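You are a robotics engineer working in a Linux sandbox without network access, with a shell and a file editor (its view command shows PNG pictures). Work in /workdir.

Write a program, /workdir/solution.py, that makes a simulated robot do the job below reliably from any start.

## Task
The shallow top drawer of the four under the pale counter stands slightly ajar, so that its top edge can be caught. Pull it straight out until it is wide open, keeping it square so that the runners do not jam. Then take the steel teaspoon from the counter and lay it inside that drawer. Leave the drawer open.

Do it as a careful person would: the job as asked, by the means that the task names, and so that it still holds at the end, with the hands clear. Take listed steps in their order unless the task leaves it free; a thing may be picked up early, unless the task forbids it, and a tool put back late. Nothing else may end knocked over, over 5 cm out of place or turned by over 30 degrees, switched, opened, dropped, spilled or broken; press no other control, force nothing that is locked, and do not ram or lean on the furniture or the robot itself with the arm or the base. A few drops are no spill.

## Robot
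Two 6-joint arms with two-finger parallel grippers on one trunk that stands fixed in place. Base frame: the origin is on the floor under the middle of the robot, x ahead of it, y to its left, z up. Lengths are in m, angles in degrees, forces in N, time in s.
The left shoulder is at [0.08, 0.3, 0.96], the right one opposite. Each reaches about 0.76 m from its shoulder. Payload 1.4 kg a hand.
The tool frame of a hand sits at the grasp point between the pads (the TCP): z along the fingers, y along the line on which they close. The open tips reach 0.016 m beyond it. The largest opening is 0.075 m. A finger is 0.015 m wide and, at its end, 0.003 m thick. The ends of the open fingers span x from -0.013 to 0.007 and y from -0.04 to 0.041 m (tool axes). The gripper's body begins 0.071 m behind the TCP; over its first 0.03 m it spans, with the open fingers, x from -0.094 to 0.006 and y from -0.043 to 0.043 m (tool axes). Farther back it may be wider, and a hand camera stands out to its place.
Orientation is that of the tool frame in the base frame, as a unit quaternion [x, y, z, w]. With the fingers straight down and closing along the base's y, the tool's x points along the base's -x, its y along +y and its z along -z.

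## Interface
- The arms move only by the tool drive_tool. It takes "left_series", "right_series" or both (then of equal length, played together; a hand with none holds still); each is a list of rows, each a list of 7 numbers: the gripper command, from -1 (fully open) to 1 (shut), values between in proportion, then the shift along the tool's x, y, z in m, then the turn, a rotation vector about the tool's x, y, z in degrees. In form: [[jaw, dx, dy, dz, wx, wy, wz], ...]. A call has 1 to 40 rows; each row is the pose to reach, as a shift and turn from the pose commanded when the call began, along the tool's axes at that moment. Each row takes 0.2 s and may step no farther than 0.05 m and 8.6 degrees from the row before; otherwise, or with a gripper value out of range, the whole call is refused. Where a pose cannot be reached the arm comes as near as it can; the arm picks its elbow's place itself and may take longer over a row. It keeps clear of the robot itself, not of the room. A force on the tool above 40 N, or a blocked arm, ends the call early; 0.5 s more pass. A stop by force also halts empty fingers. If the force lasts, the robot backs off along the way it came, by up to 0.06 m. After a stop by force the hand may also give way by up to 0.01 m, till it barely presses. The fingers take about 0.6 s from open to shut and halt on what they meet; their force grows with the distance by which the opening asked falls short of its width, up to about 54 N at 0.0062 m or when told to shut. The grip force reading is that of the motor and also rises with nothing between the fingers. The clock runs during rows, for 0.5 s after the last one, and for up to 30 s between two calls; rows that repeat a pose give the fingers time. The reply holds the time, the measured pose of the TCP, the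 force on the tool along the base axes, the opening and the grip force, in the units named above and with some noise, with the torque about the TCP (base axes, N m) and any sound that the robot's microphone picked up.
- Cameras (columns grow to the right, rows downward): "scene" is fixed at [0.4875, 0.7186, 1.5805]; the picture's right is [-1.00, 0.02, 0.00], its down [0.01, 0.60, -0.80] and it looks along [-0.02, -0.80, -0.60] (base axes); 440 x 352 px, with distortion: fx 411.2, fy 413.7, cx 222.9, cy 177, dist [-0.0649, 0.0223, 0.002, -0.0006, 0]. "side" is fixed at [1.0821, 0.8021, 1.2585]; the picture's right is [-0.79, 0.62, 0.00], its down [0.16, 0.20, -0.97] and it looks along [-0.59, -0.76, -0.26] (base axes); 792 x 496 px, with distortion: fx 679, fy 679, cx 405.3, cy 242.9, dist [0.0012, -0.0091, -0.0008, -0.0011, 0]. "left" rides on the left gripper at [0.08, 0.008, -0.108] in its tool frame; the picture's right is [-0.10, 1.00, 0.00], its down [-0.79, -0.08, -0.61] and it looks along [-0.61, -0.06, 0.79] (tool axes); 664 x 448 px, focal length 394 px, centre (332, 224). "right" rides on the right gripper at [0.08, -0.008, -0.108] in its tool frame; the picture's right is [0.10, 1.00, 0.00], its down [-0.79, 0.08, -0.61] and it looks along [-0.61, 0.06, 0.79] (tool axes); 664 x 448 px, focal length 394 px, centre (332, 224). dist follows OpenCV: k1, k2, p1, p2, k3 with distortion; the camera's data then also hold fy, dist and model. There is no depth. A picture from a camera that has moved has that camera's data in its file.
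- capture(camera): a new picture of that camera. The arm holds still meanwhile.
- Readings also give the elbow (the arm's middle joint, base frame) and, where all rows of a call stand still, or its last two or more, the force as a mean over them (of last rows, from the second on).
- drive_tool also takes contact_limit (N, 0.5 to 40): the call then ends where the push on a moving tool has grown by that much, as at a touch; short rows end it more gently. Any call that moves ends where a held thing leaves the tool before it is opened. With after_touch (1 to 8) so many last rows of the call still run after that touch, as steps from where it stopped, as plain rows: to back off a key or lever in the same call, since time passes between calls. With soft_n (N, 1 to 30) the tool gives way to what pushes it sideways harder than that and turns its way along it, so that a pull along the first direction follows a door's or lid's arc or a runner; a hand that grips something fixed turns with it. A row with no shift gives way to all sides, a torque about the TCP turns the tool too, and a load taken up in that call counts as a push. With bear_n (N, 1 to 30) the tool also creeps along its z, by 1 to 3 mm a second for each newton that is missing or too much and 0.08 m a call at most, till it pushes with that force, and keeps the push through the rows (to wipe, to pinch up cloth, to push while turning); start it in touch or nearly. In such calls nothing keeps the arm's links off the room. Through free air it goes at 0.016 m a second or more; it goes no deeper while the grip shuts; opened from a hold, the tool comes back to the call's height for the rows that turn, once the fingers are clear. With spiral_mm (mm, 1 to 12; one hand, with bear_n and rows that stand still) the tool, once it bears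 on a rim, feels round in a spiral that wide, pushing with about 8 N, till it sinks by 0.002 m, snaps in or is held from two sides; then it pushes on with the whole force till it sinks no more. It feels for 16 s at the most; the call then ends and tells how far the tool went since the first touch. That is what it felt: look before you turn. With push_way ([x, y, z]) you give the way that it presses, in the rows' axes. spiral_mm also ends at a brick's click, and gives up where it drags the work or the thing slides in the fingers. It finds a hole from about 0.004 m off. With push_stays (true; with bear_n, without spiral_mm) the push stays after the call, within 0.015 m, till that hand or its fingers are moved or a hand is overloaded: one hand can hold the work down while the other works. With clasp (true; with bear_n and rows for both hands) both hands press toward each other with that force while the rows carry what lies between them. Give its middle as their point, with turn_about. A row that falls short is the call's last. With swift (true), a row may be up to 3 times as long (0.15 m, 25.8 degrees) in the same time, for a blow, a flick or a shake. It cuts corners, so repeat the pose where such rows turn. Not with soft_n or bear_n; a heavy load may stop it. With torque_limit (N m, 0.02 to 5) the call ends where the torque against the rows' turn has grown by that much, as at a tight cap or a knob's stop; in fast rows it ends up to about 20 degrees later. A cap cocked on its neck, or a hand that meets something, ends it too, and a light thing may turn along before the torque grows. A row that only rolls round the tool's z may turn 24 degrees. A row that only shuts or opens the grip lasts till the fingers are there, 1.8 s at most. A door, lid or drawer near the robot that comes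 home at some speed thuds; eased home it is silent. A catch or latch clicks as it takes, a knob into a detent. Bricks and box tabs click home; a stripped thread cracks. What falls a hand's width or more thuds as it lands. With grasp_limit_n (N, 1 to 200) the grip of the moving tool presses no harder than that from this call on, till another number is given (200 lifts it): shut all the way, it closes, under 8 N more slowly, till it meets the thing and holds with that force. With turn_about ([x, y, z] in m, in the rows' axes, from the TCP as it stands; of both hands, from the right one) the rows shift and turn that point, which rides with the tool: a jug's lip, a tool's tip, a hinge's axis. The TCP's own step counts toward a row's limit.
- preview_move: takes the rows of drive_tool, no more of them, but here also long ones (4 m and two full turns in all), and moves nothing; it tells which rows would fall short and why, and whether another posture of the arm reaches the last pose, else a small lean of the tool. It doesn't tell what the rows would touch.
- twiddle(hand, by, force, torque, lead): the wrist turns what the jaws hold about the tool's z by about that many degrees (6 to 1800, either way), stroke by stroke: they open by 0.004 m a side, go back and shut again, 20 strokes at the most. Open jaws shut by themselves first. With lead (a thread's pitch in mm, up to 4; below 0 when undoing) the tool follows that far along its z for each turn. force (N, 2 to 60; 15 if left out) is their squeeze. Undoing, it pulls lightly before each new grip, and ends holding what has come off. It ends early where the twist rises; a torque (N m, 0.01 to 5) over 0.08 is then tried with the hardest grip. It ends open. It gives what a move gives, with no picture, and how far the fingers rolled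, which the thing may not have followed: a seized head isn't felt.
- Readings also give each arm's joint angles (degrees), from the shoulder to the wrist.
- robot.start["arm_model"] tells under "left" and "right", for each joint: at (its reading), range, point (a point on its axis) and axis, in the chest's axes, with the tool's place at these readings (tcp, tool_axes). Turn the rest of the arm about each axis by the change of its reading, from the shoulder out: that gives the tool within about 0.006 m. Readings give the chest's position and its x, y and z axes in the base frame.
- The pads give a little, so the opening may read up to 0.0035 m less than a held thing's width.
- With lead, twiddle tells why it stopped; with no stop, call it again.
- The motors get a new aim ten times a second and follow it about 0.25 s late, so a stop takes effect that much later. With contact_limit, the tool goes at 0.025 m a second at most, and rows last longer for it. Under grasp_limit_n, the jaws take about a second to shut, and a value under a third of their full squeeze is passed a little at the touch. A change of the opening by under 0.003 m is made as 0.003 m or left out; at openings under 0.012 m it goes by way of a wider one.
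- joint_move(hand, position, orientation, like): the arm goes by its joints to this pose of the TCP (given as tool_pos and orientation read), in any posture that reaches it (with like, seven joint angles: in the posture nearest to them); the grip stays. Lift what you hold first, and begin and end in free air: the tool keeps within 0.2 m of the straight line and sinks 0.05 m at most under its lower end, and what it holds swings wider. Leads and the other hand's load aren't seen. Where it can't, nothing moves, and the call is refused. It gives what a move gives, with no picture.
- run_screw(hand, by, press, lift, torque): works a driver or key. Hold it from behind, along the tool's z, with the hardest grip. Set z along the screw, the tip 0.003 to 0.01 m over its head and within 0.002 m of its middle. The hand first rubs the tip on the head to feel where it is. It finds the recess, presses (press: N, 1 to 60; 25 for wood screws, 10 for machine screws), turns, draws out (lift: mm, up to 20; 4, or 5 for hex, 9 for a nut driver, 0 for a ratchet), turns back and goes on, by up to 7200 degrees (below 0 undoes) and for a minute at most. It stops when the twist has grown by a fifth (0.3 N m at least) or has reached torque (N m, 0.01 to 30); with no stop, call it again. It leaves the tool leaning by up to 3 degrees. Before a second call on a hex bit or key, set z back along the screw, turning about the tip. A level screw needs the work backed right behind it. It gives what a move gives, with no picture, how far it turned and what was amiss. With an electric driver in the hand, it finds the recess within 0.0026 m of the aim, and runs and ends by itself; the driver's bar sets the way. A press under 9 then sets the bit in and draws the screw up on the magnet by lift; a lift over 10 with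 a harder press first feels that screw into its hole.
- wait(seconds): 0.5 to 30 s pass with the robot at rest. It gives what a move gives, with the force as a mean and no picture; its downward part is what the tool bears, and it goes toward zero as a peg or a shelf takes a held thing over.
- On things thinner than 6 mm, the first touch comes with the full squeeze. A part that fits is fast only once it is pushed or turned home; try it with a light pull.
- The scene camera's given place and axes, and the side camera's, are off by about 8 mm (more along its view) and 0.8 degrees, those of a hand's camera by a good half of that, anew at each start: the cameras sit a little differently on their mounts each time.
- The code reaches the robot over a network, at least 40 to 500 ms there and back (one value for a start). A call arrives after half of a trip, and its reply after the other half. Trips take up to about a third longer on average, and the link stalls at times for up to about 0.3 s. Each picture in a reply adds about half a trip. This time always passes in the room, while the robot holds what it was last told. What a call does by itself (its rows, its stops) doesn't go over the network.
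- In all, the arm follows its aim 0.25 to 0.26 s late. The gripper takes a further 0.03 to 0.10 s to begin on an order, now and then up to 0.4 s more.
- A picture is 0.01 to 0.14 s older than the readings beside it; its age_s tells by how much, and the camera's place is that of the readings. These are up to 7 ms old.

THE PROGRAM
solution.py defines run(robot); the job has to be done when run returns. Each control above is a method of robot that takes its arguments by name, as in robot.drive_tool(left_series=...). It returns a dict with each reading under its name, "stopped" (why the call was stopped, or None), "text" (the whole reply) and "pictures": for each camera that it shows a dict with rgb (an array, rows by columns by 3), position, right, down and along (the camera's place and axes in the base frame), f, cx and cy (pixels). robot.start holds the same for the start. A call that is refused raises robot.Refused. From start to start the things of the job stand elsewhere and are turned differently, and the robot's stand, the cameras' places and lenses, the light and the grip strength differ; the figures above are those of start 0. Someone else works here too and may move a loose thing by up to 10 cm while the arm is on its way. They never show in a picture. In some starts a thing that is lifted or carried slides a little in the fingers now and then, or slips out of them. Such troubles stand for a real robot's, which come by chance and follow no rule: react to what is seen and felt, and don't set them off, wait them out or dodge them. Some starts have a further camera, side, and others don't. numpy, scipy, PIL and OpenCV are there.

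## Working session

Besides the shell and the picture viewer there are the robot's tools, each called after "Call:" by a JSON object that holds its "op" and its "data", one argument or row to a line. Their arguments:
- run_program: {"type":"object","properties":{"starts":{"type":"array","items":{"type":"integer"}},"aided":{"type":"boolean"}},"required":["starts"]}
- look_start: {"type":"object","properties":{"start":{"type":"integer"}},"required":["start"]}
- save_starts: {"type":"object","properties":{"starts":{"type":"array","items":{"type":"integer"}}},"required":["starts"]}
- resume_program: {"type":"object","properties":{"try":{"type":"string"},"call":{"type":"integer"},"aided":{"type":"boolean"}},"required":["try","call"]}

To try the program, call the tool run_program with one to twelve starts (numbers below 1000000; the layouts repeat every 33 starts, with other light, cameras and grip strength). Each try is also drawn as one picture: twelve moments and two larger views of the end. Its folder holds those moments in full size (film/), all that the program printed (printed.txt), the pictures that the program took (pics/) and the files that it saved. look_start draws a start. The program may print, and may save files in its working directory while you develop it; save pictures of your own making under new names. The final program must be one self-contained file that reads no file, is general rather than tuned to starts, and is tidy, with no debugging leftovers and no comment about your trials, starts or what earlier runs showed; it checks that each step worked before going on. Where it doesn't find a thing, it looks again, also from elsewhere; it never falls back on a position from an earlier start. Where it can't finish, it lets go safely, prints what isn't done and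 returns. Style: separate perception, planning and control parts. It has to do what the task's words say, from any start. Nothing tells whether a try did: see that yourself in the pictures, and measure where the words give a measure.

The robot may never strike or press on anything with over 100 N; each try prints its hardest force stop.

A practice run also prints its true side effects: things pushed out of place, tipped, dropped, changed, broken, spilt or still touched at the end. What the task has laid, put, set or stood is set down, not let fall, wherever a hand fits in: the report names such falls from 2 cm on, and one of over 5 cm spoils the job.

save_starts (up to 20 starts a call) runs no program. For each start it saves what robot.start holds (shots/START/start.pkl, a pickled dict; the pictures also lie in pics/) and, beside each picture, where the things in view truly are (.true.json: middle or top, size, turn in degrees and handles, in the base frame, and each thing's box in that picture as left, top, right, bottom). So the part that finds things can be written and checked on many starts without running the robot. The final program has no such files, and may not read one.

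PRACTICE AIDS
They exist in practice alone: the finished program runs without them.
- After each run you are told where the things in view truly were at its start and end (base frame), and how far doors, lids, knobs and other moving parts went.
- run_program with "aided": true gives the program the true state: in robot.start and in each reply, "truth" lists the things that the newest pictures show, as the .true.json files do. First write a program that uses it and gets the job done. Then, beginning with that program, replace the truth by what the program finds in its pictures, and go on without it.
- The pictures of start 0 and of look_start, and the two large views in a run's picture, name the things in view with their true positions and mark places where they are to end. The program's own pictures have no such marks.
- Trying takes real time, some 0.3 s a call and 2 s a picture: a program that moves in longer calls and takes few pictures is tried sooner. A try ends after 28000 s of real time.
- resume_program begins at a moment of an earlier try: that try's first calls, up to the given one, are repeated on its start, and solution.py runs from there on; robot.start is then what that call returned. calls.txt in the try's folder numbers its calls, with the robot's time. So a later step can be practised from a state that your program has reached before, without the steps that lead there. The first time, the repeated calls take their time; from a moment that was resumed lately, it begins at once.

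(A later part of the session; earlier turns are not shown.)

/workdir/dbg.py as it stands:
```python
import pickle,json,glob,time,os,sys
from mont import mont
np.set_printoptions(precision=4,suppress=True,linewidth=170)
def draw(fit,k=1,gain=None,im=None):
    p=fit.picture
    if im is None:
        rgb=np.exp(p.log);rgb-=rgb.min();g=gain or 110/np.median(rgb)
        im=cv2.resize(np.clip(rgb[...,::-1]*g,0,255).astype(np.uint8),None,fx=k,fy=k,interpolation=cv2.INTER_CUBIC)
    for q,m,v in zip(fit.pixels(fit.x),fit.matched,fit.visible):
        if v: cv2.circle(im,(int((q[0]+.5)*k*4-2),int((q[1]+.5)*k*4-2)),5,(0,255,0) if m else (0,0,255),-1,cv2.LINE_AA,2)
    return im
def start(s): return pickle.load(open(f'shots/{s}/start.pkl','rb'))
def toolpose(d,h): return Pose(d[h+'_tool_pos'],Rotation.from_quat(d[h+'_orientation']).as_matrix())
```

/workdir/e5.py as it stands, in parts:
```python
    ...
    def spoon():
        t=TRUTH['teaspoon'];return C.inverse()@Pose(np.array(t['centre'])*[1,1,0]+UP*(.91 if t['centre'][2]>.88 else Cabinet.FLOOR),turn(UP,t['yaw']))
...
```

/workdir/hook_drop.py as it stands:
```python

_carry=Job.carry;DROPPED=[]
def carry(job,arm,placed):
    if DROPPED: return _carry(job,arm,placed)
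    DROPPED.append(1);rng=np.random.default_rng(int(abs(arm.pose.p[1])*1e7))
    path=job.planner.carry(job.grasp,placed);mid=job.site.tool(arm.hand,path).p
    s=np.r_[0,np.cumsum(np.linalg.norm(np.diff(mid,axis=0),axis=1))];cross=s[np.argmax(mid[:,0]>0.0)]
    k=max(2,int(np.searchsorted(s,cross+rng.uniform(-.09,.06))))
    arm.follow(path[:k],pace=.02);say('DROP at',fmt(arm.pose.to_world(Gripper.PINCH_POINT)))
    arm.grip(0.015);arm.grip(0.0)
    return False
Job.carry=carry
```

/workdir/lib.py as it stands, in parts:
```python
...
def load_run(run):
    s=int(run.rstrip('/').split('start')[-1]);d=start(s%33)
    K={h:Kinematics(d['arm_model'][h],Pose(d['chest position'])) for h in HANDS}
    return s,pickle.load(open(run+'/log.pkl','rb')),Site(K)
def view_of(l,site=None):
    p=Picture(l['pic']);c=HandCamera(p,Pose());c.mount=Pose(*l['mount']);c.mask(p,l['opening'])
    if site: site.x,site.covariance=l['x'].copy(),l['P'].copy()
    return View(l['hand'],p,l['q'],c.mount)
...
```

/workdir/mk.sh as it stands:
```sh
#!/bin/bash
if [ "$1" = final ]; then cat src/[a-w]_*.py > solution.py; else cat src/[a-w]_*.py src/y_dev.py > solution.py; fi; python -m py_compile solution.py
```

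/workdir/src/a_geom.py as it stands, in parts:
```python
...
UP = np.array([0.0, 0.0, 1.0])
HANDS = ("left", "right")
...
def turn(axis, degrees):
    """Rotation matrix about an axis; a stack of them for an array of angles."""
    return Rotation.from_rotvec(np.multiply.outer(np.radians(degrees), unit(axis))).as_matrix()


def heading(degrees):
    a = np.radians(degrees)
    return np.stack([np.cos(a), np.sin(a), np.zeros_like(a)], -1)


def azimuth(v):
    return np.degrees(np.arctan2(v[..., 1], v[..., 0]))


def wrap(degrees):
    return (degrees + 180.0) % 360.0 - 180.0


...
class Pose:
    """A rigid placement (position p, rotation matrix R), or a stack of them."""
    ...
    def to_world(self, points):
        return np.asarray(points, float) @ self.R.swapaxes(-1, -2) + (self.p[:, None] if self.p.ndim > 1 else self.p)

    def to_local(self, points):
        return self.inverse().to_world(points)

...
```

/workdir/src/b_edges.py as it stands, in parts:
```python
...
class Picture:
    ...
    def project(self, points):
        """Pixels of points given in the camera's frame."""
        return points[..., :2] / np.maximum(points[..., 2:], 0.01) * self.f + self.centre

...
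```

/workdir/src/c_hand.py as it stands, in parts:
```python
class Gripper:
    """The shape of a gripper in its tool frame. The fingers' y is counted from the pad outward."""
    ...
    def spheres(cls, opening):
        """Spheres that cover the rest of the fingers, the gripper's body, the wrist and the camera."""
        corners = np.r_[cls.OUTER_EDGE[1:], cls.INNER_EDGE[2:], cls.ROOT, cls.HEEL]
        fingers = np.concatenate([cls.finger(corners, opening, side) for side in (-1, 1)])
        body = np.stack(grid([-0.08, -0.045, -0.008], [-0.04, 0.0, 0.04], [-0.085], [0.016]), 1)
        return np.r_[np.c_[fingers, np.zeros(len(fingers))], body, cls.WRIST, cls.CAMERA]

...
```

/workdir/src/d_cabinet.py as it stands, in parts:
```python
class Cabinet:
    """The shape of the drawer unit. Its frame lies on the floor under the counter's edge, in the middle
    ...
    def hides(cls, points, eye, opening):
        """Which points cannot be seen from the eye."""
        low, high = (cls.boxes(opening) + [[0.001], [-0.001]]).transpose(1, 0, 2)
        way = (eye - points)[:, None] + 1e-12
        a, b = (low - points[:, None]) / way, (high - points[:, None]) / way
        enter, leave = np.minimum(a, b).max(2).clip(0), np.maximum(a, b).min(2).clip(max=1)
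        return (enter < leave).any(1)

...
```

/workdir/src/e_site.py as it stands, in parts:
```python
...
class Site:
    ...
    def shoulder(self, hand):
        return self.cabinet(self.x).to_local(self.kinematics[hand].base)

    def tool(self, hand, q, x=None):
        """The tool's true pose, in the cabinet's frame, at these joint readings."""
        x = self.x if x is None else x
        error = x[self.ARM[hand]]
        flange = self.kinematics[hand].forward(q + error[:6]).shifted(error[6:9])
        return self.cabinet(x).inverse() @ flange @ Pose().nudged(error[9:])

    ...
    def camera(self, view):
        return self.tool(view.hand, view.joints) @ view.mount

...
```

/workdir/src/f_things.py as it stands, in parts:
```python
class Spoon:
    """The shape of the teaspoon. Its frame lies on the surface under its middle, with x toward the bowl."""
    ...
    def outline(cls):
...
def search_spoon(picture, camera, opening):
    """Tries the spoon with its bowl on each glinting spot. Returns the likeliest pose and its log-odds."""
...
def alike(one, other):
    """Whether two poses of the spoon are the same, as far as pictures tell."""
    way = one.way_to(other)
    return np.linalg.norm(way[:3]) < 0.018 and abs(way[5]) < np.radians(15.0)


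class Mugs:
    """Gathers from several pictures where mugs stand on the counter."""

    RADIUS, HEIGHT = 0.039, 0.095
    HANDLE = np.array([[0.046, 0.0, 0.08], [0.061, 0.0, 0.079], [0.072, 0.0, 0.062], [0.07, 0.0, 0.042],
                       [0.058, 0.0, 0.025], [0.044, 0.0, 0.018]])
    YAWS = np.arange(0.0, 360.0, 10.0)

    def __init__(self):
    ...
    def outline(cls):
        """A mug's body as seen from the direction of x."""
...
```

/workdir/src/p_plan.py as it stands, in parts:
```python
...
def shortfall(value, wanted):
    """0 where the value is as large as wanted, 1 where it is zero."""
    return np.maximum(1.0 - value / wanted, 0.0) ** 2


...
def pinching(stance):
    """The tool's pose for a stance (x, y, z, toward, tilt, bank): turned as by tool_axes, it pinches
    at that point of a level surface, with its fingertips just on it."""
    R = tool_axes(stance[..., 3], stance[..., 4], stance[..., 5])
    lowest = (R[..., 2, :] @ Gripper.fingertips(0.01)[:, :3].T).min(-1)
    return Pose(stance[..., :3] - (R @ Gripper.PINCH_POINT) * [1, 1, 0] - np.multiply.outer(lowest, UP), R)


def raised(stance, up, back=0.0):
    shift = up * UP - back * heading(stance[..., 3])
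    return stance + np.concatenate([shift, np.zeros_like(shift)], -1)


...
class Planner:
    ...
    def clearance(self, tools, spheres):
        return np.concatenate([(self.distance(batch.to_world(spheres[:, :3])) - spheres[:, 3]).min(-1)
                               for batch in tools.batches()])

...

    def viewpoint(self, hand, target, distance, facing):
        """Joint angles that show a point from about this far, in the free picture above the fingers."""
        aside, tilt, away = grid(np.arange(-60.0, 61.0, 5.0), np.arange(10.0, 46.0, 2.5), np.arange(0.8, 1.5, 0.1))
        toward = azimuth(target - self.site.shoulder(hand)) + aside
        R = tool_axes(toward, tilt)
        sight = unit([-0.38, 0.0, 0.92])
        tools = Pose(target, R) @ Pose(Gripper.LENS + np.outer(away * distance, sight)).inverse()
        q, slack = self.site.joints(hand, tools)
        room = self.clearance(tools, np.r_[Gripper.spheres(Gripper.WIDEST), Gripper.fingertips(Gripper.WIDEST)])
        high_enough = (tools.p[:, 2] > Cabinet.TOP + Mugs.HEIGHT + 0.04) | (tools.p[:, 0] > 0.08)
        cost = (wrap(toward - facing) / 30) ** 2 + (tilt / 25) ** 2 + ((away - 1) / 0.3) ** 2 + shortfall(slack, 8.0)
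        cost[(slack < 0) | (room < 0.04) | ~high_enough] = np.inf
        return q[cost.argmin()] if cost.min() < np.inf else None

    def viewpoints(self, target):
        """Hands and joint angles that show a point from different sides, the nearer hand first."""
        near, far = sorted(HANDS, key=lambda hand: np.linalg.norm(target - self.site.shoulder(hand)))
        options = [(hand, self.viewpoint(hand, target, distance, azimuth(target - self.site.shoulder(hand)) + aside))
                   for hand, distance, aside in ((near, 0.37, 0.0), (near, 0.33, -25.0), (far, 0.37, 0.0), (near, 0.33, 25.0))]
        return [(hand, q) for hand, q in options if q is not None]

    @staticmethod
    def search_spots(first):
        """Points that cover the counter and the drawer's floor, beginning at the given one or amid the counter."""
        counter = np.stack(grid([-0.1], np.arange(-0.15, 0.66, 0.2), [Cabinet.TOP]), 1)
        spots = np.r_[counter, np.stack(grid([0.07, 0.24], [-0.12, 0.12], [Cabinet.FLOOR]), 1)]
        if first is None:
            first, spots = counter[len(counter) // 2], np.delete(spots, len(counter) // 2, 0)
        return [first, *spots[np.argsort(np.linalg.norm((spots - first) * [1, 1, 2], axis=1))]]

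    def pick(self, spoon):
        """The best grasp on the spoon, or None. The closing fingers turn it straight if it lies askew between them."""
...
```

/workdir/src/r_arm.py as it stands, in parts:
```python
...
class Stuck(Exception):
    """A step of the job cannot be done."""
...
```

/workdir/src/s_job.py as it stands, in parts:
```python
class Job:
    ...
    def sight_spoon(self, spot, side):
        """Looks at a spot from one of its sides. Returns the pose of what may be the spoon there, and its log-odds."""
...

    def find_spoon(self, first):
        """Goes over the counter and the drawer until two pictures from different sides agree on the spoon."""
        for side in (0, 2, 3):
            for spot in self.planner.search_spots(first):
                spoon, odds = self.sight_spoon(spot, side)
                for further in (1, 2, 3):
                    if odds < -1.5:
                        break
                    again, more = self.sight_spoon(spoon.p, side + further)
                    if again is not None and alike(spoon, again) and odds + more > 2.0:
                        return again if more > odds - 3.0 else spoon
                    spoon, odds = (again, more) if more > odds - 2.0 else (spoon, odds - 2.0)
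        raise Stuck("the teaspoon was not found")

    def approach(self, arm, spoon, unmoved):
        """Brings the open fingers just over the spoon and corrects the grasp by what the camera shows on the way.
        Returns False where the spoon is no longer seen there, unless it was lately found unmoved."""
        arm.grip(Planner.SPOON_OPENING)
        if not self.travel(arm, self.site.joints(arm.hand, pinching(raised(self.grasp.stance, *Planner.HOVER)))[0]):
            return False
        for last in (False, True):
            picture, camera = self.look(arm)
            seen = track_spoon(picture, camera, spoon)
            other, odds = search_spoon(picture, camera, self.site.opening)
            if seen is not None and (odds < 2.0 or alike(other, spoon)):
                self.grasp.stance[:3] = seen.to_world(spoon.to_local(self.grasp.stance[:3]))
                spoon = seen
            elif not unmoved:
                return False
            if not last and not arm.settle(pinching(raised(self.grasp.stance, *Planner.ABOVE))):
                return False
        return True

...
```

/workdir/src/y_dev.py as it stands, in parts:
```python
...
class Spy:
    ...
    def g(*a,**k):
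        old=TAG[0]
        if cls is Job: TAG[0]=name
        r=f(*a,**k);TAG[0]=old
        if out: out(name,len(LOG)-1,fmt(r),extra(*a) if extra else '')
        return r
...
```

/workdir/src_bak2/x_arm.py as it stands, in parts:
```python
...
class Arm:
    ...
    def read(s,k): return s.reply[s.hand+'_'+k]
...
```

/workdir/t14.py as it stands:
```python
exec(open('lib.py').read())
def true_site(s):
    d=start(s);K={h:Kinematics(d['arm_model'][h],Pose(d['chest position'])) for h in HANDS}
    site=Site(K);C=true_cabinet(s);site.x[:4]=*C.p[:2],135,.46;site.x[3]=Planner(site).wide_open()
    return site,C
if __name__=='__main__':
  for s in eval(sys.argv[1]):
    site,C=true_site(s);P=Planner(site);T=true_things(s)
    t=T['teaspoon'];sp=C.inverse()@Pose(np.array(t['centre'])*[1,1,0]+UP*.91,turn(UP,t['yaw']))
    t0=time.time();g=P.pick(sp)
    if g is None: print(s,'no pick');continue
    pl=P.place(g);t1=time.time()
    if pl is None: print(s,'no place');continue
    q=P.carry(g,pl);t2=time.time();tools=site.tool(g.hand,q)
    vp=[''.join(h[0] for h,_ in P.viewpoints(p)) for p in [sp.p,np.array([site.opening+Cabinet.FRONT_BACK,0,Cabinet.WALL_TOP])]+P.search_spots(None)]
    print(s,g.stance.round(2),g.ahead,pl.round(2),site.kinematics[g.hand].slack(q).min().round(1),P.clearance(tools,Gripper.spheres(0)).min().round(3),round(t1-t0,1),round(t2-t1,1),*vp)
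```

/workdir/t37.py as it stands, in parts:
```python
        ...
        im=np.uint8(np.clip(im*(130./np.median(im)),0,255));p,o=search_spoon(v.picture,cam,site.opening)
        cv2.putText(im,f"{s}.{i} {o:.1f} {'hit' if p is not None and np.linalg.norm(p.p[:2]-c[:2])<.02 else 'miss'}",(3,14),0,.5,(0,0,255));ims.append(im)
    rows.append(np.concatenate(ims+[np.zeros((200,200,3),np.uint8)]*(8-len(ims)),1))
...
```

```bash
cd /workdir && cat > t43.py <<'E'
exec(open('lib.py').read())
ims=[]
for run,i in eval(sys.argv[1]):
    s,L,site=load_run('runs/'+run);l=L[i];v=view_of(l,site);cam=site.camera(v);p,o=search_spoon(v.picture,cam,site.opening)
    rgb=l['pic']['rgb'][...,::-1];im=np.ascontiguousarray(np.uint8(np.clip(rgb*(125./np.median(rgb)),0,255)))
    for q in v.picture.project(cam.to_local(p.to_world(Spoon.outline().points))): cv2.circle(im,tuple(np.int32(q)),1,(0,0,255),-1)
    cv2.putText(im,f"{s}.{i} {o:.1f}",(3,18),0,.7,(0,0,255),2);ims.append(cv2.resize(im,None,fx=.8,fy=.8,interpolation=cv2.INTER_AREA))
cv2.imwrite('v/a.png',np.concatenate([np.concatenate(ims[i:i+3],1) for i in range(0,len(ims),3)]))
E
python t43.py "[('013_start127',21),('013_start125',13),('013_start125',14),('013_start131',21),('013_start124',14),('013_start132',14),('013_start136',15),('011_start119',12),('010_start100',11)]"
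```

```text
(no output)
```

View /workdir/v/a.png

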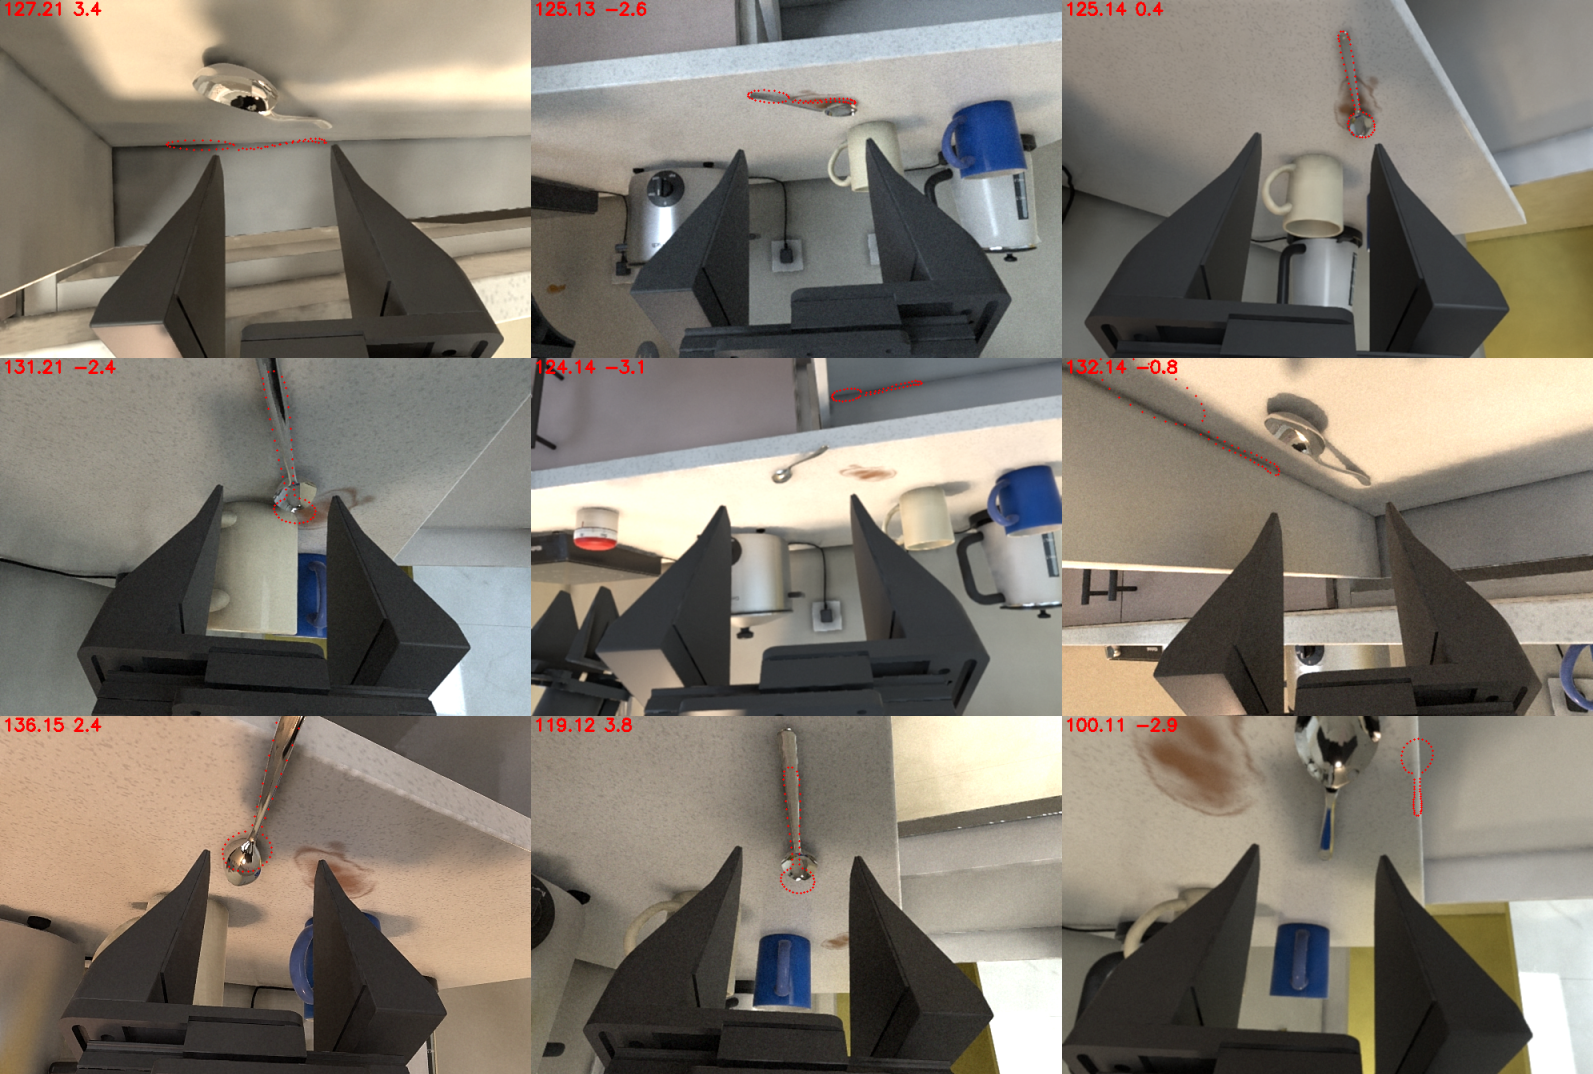

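```bash
cd /workdir && python - <<'E'
def sub(f,a,b):
    s=open(f).read();assert s.count(a)==1,(f,a,s.count(a));open(f,'w').write(s.replace(a,b))
sub('src/p_plan.py','''    def viewpoint(self, hand, target, distance, facing):''','''    def unseen(self, tools, target):
        """For each pose of a hand, the share of the drawer's floor round a target that its camera cannot see."""
        if target[2] != Cabinet.FLOOR:
            return np.zeros(len(tools.p))
        limit = np.array([self.site.opening + Cabinet.INNER_FRONT, Cabinet.INNER_HALF]) - 0.015
        ring = (target + 0.11 * heading(np.arange(0.0, 360.0, 45.0))).clip([-0.03, -limit[1], 0.0], [*limit, 1.0])
        eyes = tools.to_world([Gripper.LENS])[:, 0]
        return np.mean([Cabinet.hides(np.broadcast_to(point, eyes.shape), eyes, self.site.opening) for point in ring], 0)

    def viewpoint(self, hand, target, distance, facing):''')
sub('src/p_plan.py','''        cost = (wrap(toward - facing) / 30) ** 2 + (tilt / 25) ** 2 + ((away - 1) / 0.3) ** 2 + shortfall(slack, 8.0)
''','''        cost = ((wrap(toward - facing) / 30) ** 2 + (tilt / 25) ** 2 + ((away - 1) / 0.3) ** 2
                + shortfall(slack, 8.0) + 8 * self.unseen(tools, target))
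''')
sub('src/p_plan.py','''        """Hands and joint angles that show a point from different sides, the nearer hand first."""
        near, far = sorted(HANDS, key=lambda hand: np.linalg.norm(target - self.site.shoulder(hand)))
        options = [(hand, self.viewpoint(hand, target, distance, azimuth(target - self.site.shoulder(hand)) + aside))
                   for hand, distance, aside in ((near, 0.37, 0.0), (near, 0.33, -25.0), (far, 0.37, 0.0), (near, 0.33, 25.0))]
        return [(hand, q) for hand, q in options if q is not None]
''','''        """Hands and joint angles that show a point from different sides: open views first, then by the nearer hand."""
        near, far = sorted(HANDS, key=lambda hand: np.linalg.norm(target - self.site.shoulder(hand)))
        options = []
        for hand, distance, aside in ((near, 0.37, 0), (near, 0.33, -25), (far, 0.37, 0), (near, 0.33, 25), (far, 0.3, 15)):
            q = self.viewpoint(hand, target, distance, azimuth(target - self.site.shoulder(hand)) + aside)
            if q is not None:
                options.append((self.unseen(self.site.tool(hand, q[None]), target)[0] > 0.2, hand, q))
        return [(hand, q) for _, hand, q in sorted(options, key=lambda option: option[0])]
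''')
s=open('src/s_job.py').read()
i=s.index('    def find_spoon(self, first):');j=s.index('    def approach(')
s=s[:i]+'''    def find_spoon(self, first):
        """Goes over the counter and the drawer until pictures from different sides agree on the spoon."""
        clues = Clues()
        for side in (0, 2, 3):
            for spot in self.planner.search_spots(first):
                for further in range(4):
                    clues.add(*self.sight_spoon(spot, side + further))
                    if clues.verdict() is not None:
                        return clues.verdict()
                    spot = clues.lead(further + 1)
                    if spot is None:
                        break
        raise Stuck("the teaspoon was not found")

'''+s[j:]
open('src/s_job.py','w').write(s)
sub('src/f_things.py','''class Mugs:''','''class Clues:
    """Weighs against each other what several pictures took for the spoon."""

    def __init__(self):
        self.poses, self.odds = [], []

    def add(self, pose, odds):
        self.poses.append(pose)
        self.odds.append(odds)

    def verdict(self):
        """The spoon's pose, once enough earlier pictures bear the newest out; else None."""
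        if self.odds[-1] < -3.0:
            return None
        agree = [i for i, pose in enumerate(self.poses) if self.odds[i] >= -3.0 and alike(pose, self.poses[-1])]
        if len(agree) < 2 or sum(self.odds[i] + 2.5 for i in agree) < 7.0:
            return None
        return self.poses[max(agree, key=lambda i: self.odds[i] + 3.0 * (i == agree[-1]))]

    def lead(self, count):
        """The point that the last few pictures make most worth another look, or None."""
        faded = np.array(self.odds[-count:]) - 2.0 * np.arange(count)[::-1]
        return self.poses[-count:][faded.argmax()].p if faded.max() > -1.5 else None


class Mugs:''')
E
cat > t44.py <<'E'
exec(open('t14.py').read().split("if __name__")[0])
for s in eval(sys.argv[1]):
    site,C=true_site(s);P=Planner(site);o=[]
    for p in P.search_spots(None)[-4:]+[np.array([.11,.21,Cabinet.FLOOR]),np.array([.14,.12,Cabinet.FLOOR])]:
        o.append(f"{p[:2].round(2)}"+' '.join(f"{h[0]}{int(8*P.unseen(site.tool(h,q[None]),p)[0])}" for h,q in P.viewpoints(p)))
    print(s,*o)
E
time python t44.py "[0,2,10,12,24,30,31]"
```

```text
0 [-0.1   0.65]r0 r0 r0 [0.24 0.12]l0 l0 r0 l0 r0 [ 0.07 -0.12]l0 l0 r0 l0 r0 [ 0.24 -0.12]l0 l0 r0 l0 r0 [0.11 0.21]r0 r0 l0 r0 l0 [0.14 0.12]r0 r0 l0 r1 l0
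2 [-0.1   0.65]r0 r0 l0 r0 [0.24 0.12]l0 l0 r0 l0 r0 [ 0.07 -0.12]l0 l0 r0 l0 r0 [ 0.24 -0.12]l0 l0 r0 l0 r0 [0.11 0.21]r0 r0 l0 l0 r5 [0.14 0.12]r0 r0 l0 r0 l0
10 [-0.1   0.65]r0 r0 r0 [0.24 0.12]l0 l0 r0 l0 r0 [ 0.07 -0.12]l0 l0 r0 l0 r0 [ 0.24 -0.12]l0 l0 r0 l0 r0 [0.11 0.21]r0 r0 l0 r0 l0 [0.14 0.12]r0 r0 l0 r1 l0
12 [-0.1   0.65]r0 r0 l0 r0 [0.24 0.12]l0 l0 r0 l0 r0 [ 0.07 -0.12]l0 l0 r0 l0 r0 [ 0.24 -0.12]l0 l0 r0 l0 r0 [0.11 0.21]r0 r0 l0 l0 r5 [0.14 0.12]r0 r0 l0 r0 l0
24 [-0.1   0.65]r0 r0 l0 r0 [0.24 0.12]l0 l0 r1 l0 r1 [ 0.07 -0.12]l0 l0 r0 l0 r0 [ 0.24 -0.12]l0 l0 r0 l0 r0 [0.11 0.21]l0 l0 r5 r3 r5 [0.14 0.12]l0 l0 r1 l0 r1
30 [-0.1   0.65]r0 r0 r0 [0.24 0.12]l0 l0 r1 l0 r1 [ 0.07 -0.12]l0 l0 r0 l0 r0 [ 0.24 -0.12]l0 l0 r0 l0 r0 [0.11 0.21]r0 r0 l0 l0 r5 [0.14 0.12]r1 r0 l0 r1 l0
31 [-0.1   0.65]r0 r0 r0 [0.24 0.12]l0 l0 r1 l0 r1 [ 0.07 -0.12]l0 l0 r0 l0 r0 [ 0.24 -0.12]l0 l0 r0 l0 r0 [0.11 0.21]r0 r0 l0 l0 r5 [0.14 0.12]r1 r0 l0 r1 l0
real	0m19.724s
user	0m17.300s
sys	0m1.658s
```

```bash
cd /workdir && python - <<'E'
def sub(f,a,b):
    s=open(f).read();assert s.count(a)==1,(f,a,s.count(a));open(f,'w').write(s.replace(a,b))
s=open('src/f_things.py').read()
i=s.index('    def verdict(self):');j=s.index('    def lead(')
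s=s[:i]+'''    def verdict(self, leniency):
        """The spoon's pose if earlier pictures bear the newest out, else None. Each picture beyond
        the second adds the leniency to their log-odds."""
        newest = len(self.odds) - 1
        if self.odds[newest] < -3.0:
            return None
        agree = [i for i, odds in enumerate(self.odds) if odds >= -3.0 and alike(self.poses[i], self.poses[newest])]
        totals = np.cumsum(sorted((self.odds[i] + leniency for i in agree), reverse=True))[1:] - 2 * leniency
        if not (totals > 2.0).any():
            return None
        return self.poses[max(agree, key=lambda i: self.odds[i] + 3.0 * (i == newest))]

'''+s[j:]
open('src/f_things.py','w').write(s)
sub('src/s_job.py','for side in (0, 2, 3):','for side, leniency in ((0, 0.5), (2, 2.0), (3, 3.0)):')
sub('src/s_job.py','''                    if clues.verdict() is not None:
                        return clues.verdict()
                    spot = clues.lead(further + 1)
''','''                    spoon, spot = clues.verdict(leniency), clues.lead(further + 1)
                    if spoon is not None:
                        return spoon
''')
E
cat > t45.py <<'E'
exec(open('t14.py').read().split("if __name__")[0])
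rng=np.random.default_rng(1);n=0;Planner.SPOON_OPENING=float(sys.argv[1]);R=[]
while n<60:
    s=int(rng.integers(33));sp=Pose([rng.uniform(-.02,.18),rng.uniform(.1,.235),Cabinet.FLOOR],turn(UP,rng.uniform(0,360)))
    pts=sp.to_world(Spoon.outline().points)
    if pts[:,1].max()>.244 or pts[:,0].min()<-.08: continue
    n+=1;site,C=true_site(s);P=Planner(site);g=P.pick(sp)
    room=g and min(P.clearance(pinching(raised(g.stance[None],*b)),Gripper.spheres(getattr(g,'opening',P.SPOON_OPENING)))[0] for b in((0,0),P.ABOVE))
    if g is None or room<.008: print(s,sp.p[:2].round(3),round(azimuth(sp.R[:,0])),g and (g.hand[0],g.stance.round(2),g.ahead,round(room,3)))
E
export OMP_NUM_THREADS=1; python t45.py .05 > v/o1 & python t45.py .03 > v/o2; wait; cat v/o1; echo; cat v/o2
```

```text
10 [0.021 0.135] -90 ('r', array([   0.02,    0.15,    0.77, -105.22,   52.5 ,  -15.  ]), np.float64(0.015), np.float64(0.002))
30 [-0.008  0.187] -53 ('r', array([   0.02,    0.15,    0.77, -182.91,   50.  ,   15.  ]), np.float64(0.047), np.float64(0.006))
7 [0.032 0.213] -177 ('l', array([   0.06,    0.22,    0.77, -203.48,   50.  ,    0.  ]), np.float64(0.03), np.float64(0.004))
4 [-0.011  0.124] 69 None
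12 [-0.015  0.116] 130 ('l', array([   0.02,    0.07,    0.77, -180.02,   50.  ,    0.  ]), np.float64(0.055), np.float64(0.005))
14 [-0.016  0.111] 78 None
30 [-0.002  0.185] -138 None
21 [-0.007  0.122] 100 None

10 [0.021 0.135] -90 ('r', array([   0.02,    0.15,    0.77, -105.22,   52.5 ,  -15.  ]), np.float64(0.015), np.float64(0.002))
30 [-0.008  0.187] -53 ('r', array([   0.02,    0.15,    0.77, -182.91,   50.  ,   15.  ]), np.float64(0.047), np.float64(0.006))
4 [-0.011  0.124] 69 None
12 [-0.015  0.116] 130 ('l', array([   0.02,    0.07,    0.77, -180.02,   50.  ,    0.  ]), np.float64(0.055), np.float64(0.005))
14 [-0.016  0.111] 78 None
30 [-0.002  0.185] -138 None
21 [-0.007  0.122] 100 None
```

```bash
cd /workdir && ./mk.sh && cat hook_drop.py >> solution.py && python -m py_compile solution.py
```

```text
(no output)
```

Call:
{"op": "run_program", "data": {
  "starts": [126,127,128,130,140,143,145,148,152,156],
  "aided": true
}}

```text
start 126: the program ran to its end; ended at 153 s after 80 calls; force stops 0; side effects: none; picture: runs/014_start126/film.png
truly, at the start (base frame, m): top tea counter drawer middle [0.851, -0.161, 0.787], slid to 0.05 (shut 0.0, open 0.475); teaspoon middle [0.614, -0.346, 0.917], turned -159.0 degrees; kitchen timer middle [0.325, -0.566, 0.927], turned -135.0 degrees; dial middle [0.325, -0.566, 0.958], turned to 0.0 degrees (shut 0.0, open 355.0); electric cooking pot heat dial middle [0.561, -0.575, 0.962], turned to 210.0 degrees (shut 210.0, open 0.0); left tea counter cupboard door middle [0.385, -0.418, 0.515], turned to 0.0 degrees (shut 0.0, open 94.0)
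truly, at the end (base frame, m): top tea counter drawer middle [0.563, 0.128, 0.787], slid to 0.458 (shut 0.0, open 0.475); teaspoon middle [0.528, -0.004, 0.775], turned 142.0 degrees; top tea counter drawer inside top [0.609, 0.081, 0.768], turned -135.0 degrees; dial middle [0.325, -0.566, 0.958], turned to 0.0 degrees (shut 0.0, open 355.0); kitchen timer middle [0.325, -0.566, 0.927], turned -135.0 degrees; electric cooking pot heat dial middle [0.561, -0.575, 0.962], turned to 210.0 degrees (shut 210.0, open 0.0); electric cooking pot lid middle [0.653, -0.667, 1.125], turned -135.0 degrees; electric cooking pot middle [0.653, -0.667, 1.005], turned -135.0 degrees
truly, parts that move: top tea counter drawer slides from 0 (shut) to 475 (open) mm: 50 at the start, 50 to 458 on the way, 458 at the end; dial turns from 0 (shut) to 355 (open) degrees: 0 at the start, 0 to 0 on the way, 0 at the end; electric cooking pot heat dial turns from 210 (shut) to 0 (open) degrees: 210 at the start, 210 to 210 on the way, 210 at the end; left tea counter cupboard door turns from 0 (shut) to 94 (open) degrees: 0 at the start, 0 to 0 on the way, 0 at the end; second tea counter drawer slides from 0 (shut) to 475 (open) mm: 0 at the start, 0 to 0 on the way, 0 at the end; kettle switch turns from 0 (shut) to 14 (open) degrees: 0 at the start, 0 to 0 on the way, 0 at the end; third tea counter drawer slides from 0 (shut) to 475 (open) mm: 0 at the start, 0 to 0 on the way, 0 at the end
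                                                                                                                                                                                                                                                                                                                                                                                                                                                                                                                                                                                                                                                                                                                                                                                                                                                                                                                                                                                                                                                                                                                                                                                                                                                                                                                                                                                                                                                                                                                                                                                                                                                                                                                                                                                                                                                                                                                                                                                                                          
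pull_drawer 7 None 0.4629 goal 0.4630
find_spoon 9 (-0.153,0.295,0.91,65) mugs [-0.27 0.19 -0.22 0.05]
approach 11 True r [-0.157 0.29 0.91 -119 32.5 0] 0.000
pinch 11 True 0.0048
DROP at [-0.0766 0.226 0.959]
find_spoon 13 (-0.086,0.227,0.91,34) mugs [-0.23 0.05 -0.27 0.19]
approach 15 True r [-0.0912 0.23 0.91 -144 32.5 0] 0.000
pinch 15 True 0.0051
carry 15 True [0.14 0.12 0.77 -148 30 0]
find_spoon 17 (0.151,0.123,0.77,12) mugs [-0.23 0.05 -0.27 0.19]
measure_drawer 18 None 0.4601 +-0.0017
MB 198 t 152.7 looks 19 todo ['draw the hands clear']

start 127: the program ran to its end; ended at 211 s after 97 calls; force stops 0; side effects: none; picture: runs/014_start127/film.png
truly, at the start (base frame, m): top tea counter drawer middle [0.851, -0.161, 0.787], slid to 0.05 (shut 0.0, open 0.475); teaspoon middle [0.454, -0.406, 0.917], turned -166.0 degrees; kitchen timer middle [0.325, -0.566, 0.927], turned -135.0 degrees; dial middle [0.325, -0.566, 0.958], turned to 0.0 degrees (shut 0.0, open 355.0); mug middle [0.63, -0.403, 0.957], turned -115.0 degrees; electric cooking pot heat dial middle [0.561, -0.575, 0.962], turned to 210.0 degrees (shut 210.0, open 0.0); left tea counter cupboard door middle [0.385, -0.418, 0.515], turned to 0.0 degrees (shut 0.0, open 94.0); mug middle [0.7, -0.261, 0.957], turned -155.0 degrees
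truly, at the end (base frame, m): top tea counter drawer middle [0.562, 0.128, 0.787], slid to 0.4589 (shut 0.0, open 0.475); teaspoon middle [0.57, 0.031, 0.775], turned -172.0 degrees; top tea counter drawer inside top [0.609, 0.081, 0.768], turned -135.0 degrees; dial middle [0.325, -0.566, 0.958], turned to 0.0 degrees (shut 0.0, open 355.0); kitchen timer middle [0.325, -0.566, 0.927], turned -135.0 degrees; electric cooking pot heat dial middle [0.561, -0.575, 0.962], turned to 210.0 degrees (shut 210.0, open 0.0); mug middle [0.63, -0.403, 0.957], turned -115.0 degrees; electric cooking pot lid middle [0.653, -0.667, 1.125], turned -135.0 degrees; electric cooking pot middle [0.653, -0.667, 1.005], turned -135.0 degrees; mug middle [0.7, -0.261, 0.957], turned -155.0 degrees
truly, parts that move: top tea counter drawer slides from 0 (shut) to 475 (open) mm: 50 at the start, 50 to 459.8 on the way, 458.9 at the end; dial turns from 0 (shut) to 355 (open) degrees: 0 at the start, 0 to 0 on the way, 0 at the end; electric cooking pot heat dial turns from 210 (shut) to 0 (open) degrees: 210 at the start, 210 to 210 on the way, 210 at the end; left tea counter cupboard door turns from 0 (shut) to 94 (open) degrees: 0 at the start, 0 to 0 on the way, 0 at the end; second tea counter drawer slides from 0 (shut) to 475 (open) mm: 0 at the start, 0 to 0 on the way, 0 at the end; kettle switch turns from 0 (shut) to 14 (open) degrees: 0 at the start, 0 to 0 on the way, 0 at the end; third tea counter drawer slides from 0 (shut) to 475 (open) mm: 0 at the start, 0 to 0 on the way, 0 at the end
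                                                                                                                                                                                                                                                                                                                                                                                                                                                                                                                                                                                                                                                                                                                                                                                                                                                                                                                                                                                                                                                                                                                                                                                                                                                                                                                                                                                                                                                                                                                                                                                                                                                                                                                                                                                                                                                                                            
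pull_drawer 7 None 0.4667 goal 0.4630
find_spoon 11 (-0.088,0.458,0.91,59) mugs [-0.17 0.16 -0.21 0.31]
approach 13 True r [-0.0888 0.454 0.91 -126 27.5 0] 0.000
pinch 13 True 0.0059
DROP at [0.0193 0.161 0.944]
find_spoon 15 (0.043,0.138,0.77,69) mugs [-0.17 0.16 -0.21 0.31]
approach 17 False l [0.0447 0.153 0.77 -168 45 0] 0.015
find_spoon 19 (0.039,0.136,0.77,70) mugs [-0.17 0.16 -0.21 0.31]
approach 21 True r [0.0438 0.151 0.77 -93.9 27.5 -15] 0.015
pinch 21 True 0.0047
carry 21 True [0.14 0.075 0.77 -118 30 0]
find_spoon 23 (0.145,0.061,0.77,51) mugs [-0.17 0.16 -0.21 0.31]
measure_drawer 24 None 0.4601 +-0.0015
MB 209 t 211.1 looks 25 todo ['draw the hands clear']

start 128: the program ran to its end; ended at 1043 s after 415 calls; force stops 4, the hardest at 66 N; side effects: teaspoon was dropped, not set down; teaspoon was let fall 16 cm into its place; picture: runs/014_start128/film.png
truly, at the start (base frame, m): top tea counter drawer middle [0.851, -0.161, 0.787], slid to 0.05 (shut 0.0, open 0.475); teaspoon middle [0.477, -0.418, 0.917], turned -60.0 degrees; kitchen timer middle [0.325, -0.566, 0.927], turned -135.0 degrees; dial middle [0.325, -0.566, 0.958], turned to 0.0 degrees (shut 0.0, open 355.0); mug middle [0.65, -0.383, 0.957], turned -115.0 degrees; electric cooking pot heat dial middle [0.561, -0.575, 0.962], turned to 210.0 degrees (shut 210.0, open 0.0); left tea counter cupboard door middle [0.385, -0.418, 0.515], turned to 0.0 degrees (shut 0.0, open 94.0); mug middle [0.721, -0.241, 0.957], turned -155.0 degrees
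truly, at the end (base frame, m): top tea counter drawer middle [0.558, 0.132, 0.787], slid to 0.4648 (shut 0.0, open 0.475); teaspoon middle [0.53, -0.149, 0.776], turned 151.0 degrees; top tea counter drawer inside top [0.605, 0.085, 0.768], turned -135.0 degrees; dial middle [0.325, -0.566, 0.958], turned to 0.0 degrees (shut 0.0, open 355.0); kitchen timer middle [0.325, -0.566, 0.927], turned -135.0 degrees; electric cooking pot heat dial middle [0.561, -0.575, 0.962], turned to 210.0 degrees (shut 210.0, open 0.0); mug middle [0.65, -0.383, 0.957], turned -115.0 degrees; electric cooking pot lid middle [0.653, -0.667, 1.125], turned -135.0 degrees; electric cooking pot middle [0.653, -0.667, 1.005], turned -135.0 degrees
truly, parts that move: top tea counter drawer slides from 0 (shut) to 475 (open) mm: 50 at the start, 50 to 464.8 on the way, 464.8 at the end; dial turns from 0 (shut) to 355 (open) degrees: 0 at the start, 0 to 0 on the way, 0 at the end; electric cooking pot heat dial turns from 210 (shut) to 0 (open) degrees: 210 at the start, 210 to 210 on the way, 210 at the end; left tea counter cupboard door turns from 0 (shut) to 94 (open) degrees: 0 at the start, 0 to 0 on the way, 0 at the end; second tea counter drawer slides from 0 (shut) to 475 (open) mm: 0 at the start, 0 to 0 on the way, 0 at the end; kettle switch turns from 0 (shut) to 14 (open) degrees: 0 at the start, 0 to 0 on the way, 0 at the end; third tea counter drawer slides from 0 (shut) to 475 (open) mm: 0 at the start, 0 to 0 on the way, 0 at the end; induction plate heat dial turns from 210 (shut) to 0 (open) degrees: 210 at the start, 210 to 210 on the way, 210 at the end
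                                                       
pull_drawer 7 None 0.4680 goal 0.4630
find_spoon 11 (-0.110,0.449,0.91,166) mugs [-0.16 0.13 -0.2 0.28]
approach 13 False r [-0.108 0.451 0.91 -186 27.5 0] -0.000
find_spoon 15 (-0.090,0.517,0.91,168) mugs [-0.16 0.13 -0.2 0.28]
approach 17 True r [-0.0913 0.518 0.91 -183 27.5 0] -0.000
pinch 17 True 0.0045
DROP at [0.0373 0.204 0.957]
find_spoon 33 (0.038,0.219,0.77,15) mugs [-0.16 0.13 -0.2 0.28]
approach 35 True l [0.0248 0.222 0.77 -208 50 0] 0.000
! pinch 244.0 stopped in row 3 (left hand): the force on the tool passed its limit at 60 N (the readings {'stopped in row 3 (left hand)': 'the force on the tool passed its limit at 60 N (the readings are from after 
pinch 35 False 0.0498
find_spoon 51 (0.039,0.217,0.77,14) mugs [-0.16 0.13 -0.2 0.28]
approach 52 False l [0.0385 0.217 0.77 -208 50 0] 0.000
find_spoon 68 (0.036,0.220,0.77,12) mugs [-0.17 0.13 -0.2 0.28]
approach 70 True l [0.0269 0.219 0.77 -209 50 0] 0.000
! pinch 524.0 stopped in row 2 (left hand): the force on the tool passed its limit at 40 N (the readings {'stopped in row 2 (left hand)': 'the force on the tool passed its limit at 40 N (the readings are from after 
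pinch 70 False 0.0498
find_spoon 84 (0.034,0.220,0.77,13) mugs [-0.17 0.13 -0.2 0.28]
approach 85 False l [0.0342 0.22 0.77 -209 50 0] 0.000
find_spoon 101 (0.039,0.217,0.77,14) mugs [-0.17 0.13 -0.2 0.28]
approach 103 True l [0.0319 0.218 0.77 -208 50 0] 0.000
! pinch 783.5 stopped in row 2 (left hand): the force on the tool passed its limit at 43 N (the readings {'stopped in row 2 (left hand)': 'the force on the tool passed its limit at 43 N (the readings are from after 
pinch 103 False 0.0498
find_spoon 118 (0.041,0.220,0.77,14) mugs [-0.17 0.13 -0.2 0.28]
approach 120 True l [0.0265 0.225 0.77 -203 50 -15] 0.000
! pinch 927.1  {'left hand out of reach, approached as far as the arm can': 'row 3 (row 3: the arm is stretched; short by 0.0
! pinch 928.5  {'left hand out of reach, approached as far as the arm can': 'row 4 (row 4: the arm is stretched; short by 0.0
pinch 120 False 0.0
!  930.3 stopped in row 1 (left hand): the force on the tool passed its limit at 66 N (the readings {'stopped in row 1 (left hand)': 'the force on the tool passed its limit at 66 N (the readings are from after 
find_spoon 134 (0.043,0.219,0.77,16) mugs [-0.17 0.13 -0.2 0.28]
STUCK the teaspoon could not be picked up and laid down
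MB 341 t 1042.8 looks 135 todo ['lay the teaspoon in the drawer']

start 130: the program ran to its end; ended at 217 s after 97 calls; force stops 0; side effects: none; picture: runs/014_start130/film.png
truly, at the start (base frame, m): top tea counter drawer middle [0.922, -0.161, 0.787], slid to 0.05 (shut 0.0, open 0.475); teaspoon middle [0.651, -0.211, 0.917], turned -146.0 degrees; kitchen timer middle [0.396, -0.566, 0.927], turned -135.0 degrees; dial middle [0.396, -0.566, 0.958], turned to 0.0 degrees (shut 0.0, open 355.0); electric cooking pot heat dial middle [0.631, -0.575, 0.962], turned to 210.0 degrees (shut 210.0, open 0.0); left tea counter cupboard door middle [0.455, -0.418, 0.515], turned to 0.0 degrees (shut 0.0, open 94.0); mug middle [0.82, -0.283, 0.957], turned -115.0 degrees
truly, at the end (base frame, m): top tea counter drawer middle [0.629, 0.132, 0.787], slid to 0.4647 (shut 0.0, open 0.475); teaspoon middle [0.586, -0.019, 0.775], turned -30.0 degrees; top tea counter drawer inside top [0.675, 0.085, 0.768], turned -135.0 degrees; dial middle [0.396, -0.566, 0.958], turned to 0.0 degrees (shut 0.0, open 355.0); kitchen timer middle [0.396, -0.566, 0.927], turned -135.0 degrees; electric cooking pot heat dial middle [0.631, -0.575, 0.962], turned to 210.0 degrees (shut 210.0, open 0.0)
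truly, parts that move: top tea counter drawer slides from 0 (shut) to 475 (open) mm: 50 at the start, 50 to 465.1 on the way, 464.7 at the end; dial turns from 0 (shut) to 355 (open) degrees: 0 at the start, 0 to 0 on the way, 0 at the end; electric cooking pot heat dial turns from 210 (shut) to 0 (open) degrees: 210 at the start, 210 to 210 on the way, 210 at the end; left tea counter cupboard door turns from 0 (shut) to 94 (open) degrees: 0 at the start, 0 to 0 on the way, 0 at the end; second tea counter drawer slides from 0 (shut) to 475 (open) mm: 0 at the start, 0 to 0 on the way, 0 at the end; kettle switch turns from 0 (shut) to 14 (open) degrees: 0 at the start, 0 to 0 on the way, 0 at the end; third tea counter drawer slides from 0 (shut) to 475 (open) mm: 0 at the start, 0 to 0 on the way, 0 at the end; induction plate heat dial turns from 210 (shut) to 0 (open) degrees: 210 at the start, 210 to 210 on the way, 210 at the end
                                                                                                                                                                                                                                                                                                                                                                                                                                                                                                                                                                                                                                                                                                                                                                                                                                                                                                                                                                                                                                                                                                                                                                                                                                                                                                                                                                                                                                                                                                        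                                                                                                                                                                                                                                                                                                                                                                                                                                                                                                                
pull_drawer 7 None 0.4710 goal 0.4630
find_spoon 9 (-0.036,0.228,0.91,78) mugs [-0.16 -0 -0.2 0.14]
approach 11 True r [-0.0367 0.227 0.91 -111 37.5 0] 0.000
pinch 11 True 0.002
DROP at [0.00182 0.185 0.967]
find_spoon 19 (0.098,0.179,0.77,-150) mugs [-0.16 -0.01 -0.21 0.14]
approach 21 True l [0.0946 0.175 0.77 -186 45 0] -0.000
pinch 21 True 0.0012
carry 21 True [0.14 0.15 0.77 -182 40 0]
find_spoon 23 (0.148,0.140,0.77,-165) mugs [-0.16 -0.01 -0.21 0.14]
measure_drawer 24 None 0.4658 +-0.0017
MB 202 t 216.9 looks 25 todo ['draw the hands clear']

start 140: the program ran to its end; ended at 247 s after 118 calls; force stops 1, the hardest at 41 N; side effects: none; picture: runs/014_start140/film.png
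truly, at the start (base frame, m): top tea counter drawer middle [0.851, -0.09, 0.787], slid to 0.05 (shut 0.0, open 0.475); teaspoon middle [0.486, -0.32, 0.917], turned -23.0 degrees; kitchen timer middle [0.325, -0.495, 0.927], turned -135.0 degrees; dial middle [0.325, -0.495, 0.958], turned to 0.0 degrees (shut 0.0, open 355.0); electric cooking pot heat dial middle [0.561, -0.504, 0.962], turned to 210.0 degrees (shut 210.0, open 0.0); mug middle [0.67, -0.292, 0.957], turned -115.0 degrees; left tea counter cupboard door middle [0.385, -0.348, 0.515], turned to 0.0 degrees (shut 0.0, open 94.0)
truly, at the end (base frame, m): top tea counter drawer middle [0.563, 0.198, 0.787], slid to 0.457 (shut 0.0, open 0.475); teaspoon middle [0.607, 0.123, 0.775], turned 108.0 degrees; top tea counter drawer inside top [0.61, 0.151, 0.768], turned -135.0 degrees; dial middle [0.325, -0.495, 0.958], turned to 0.0 degrees (shut 0.0, open 355.0); kitchen timer middle [0.325, -0.495, 0.927], turned -135.0 degrees; electric cooking pot heat dial middle [0.561, -0.504, 0.962], turned to 210.0 degrees (shut 210.0, open 0.0); electric cooking pot lid middle [0.653, -0.596, 1.125], turned -135.0 degrees; electric cooking pot middle [0.653, -0.596, 1.005], turned -135.0 degrees; mug middle [0.67, -0.292, 0.957], turned -115.0 degrees; induction plate heat dial middle [0.119, -0.77, 0.947], turned to 210.0 degrees (shut 210.0, open 0.0); induction plate middle [0.3, -0.838, 0.942], turned -135.0 degrees
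truly, parts that move: top tea counter drawer slides from 0 (shut) to 475 (open) mm: 50 at the start, 50 to 457.1 on the way, 457 at the end; dial turns from 0 (shut) to 355 (open) degrees: 0 at the start, 0 to 0 on the way, 0 at the end; electric cooking pot heat dial turns from 210 (shut) to 0 (open) degrees: 210 at the start, 210 to 210 on the way, 210 at the end; left tea counter cupboard door turns from 0 (shut) to 94 (open) degrees: 0 at the start, 0 to 0 on the way, 0 at the end; induction plate heat dial turns from 210 (shut) to 0 (open) degrees: 210 at the start, 210 to 210 on the way, 210 at the end; second tea counter drawer slides from 0 (shut) to 475 (open) mm: 0 at the start, 0 to 0 on the way, 0 at the end; kettle switch turns from 0 (shut) to 14 (open) degrees: 0 at the start, 0 to 0 on the way, 0 at the end; third tea counter drawer slides from 0 (shut) to 475 (open) mm: 0 at the start, 0 to 0 on the way, 0 at the end
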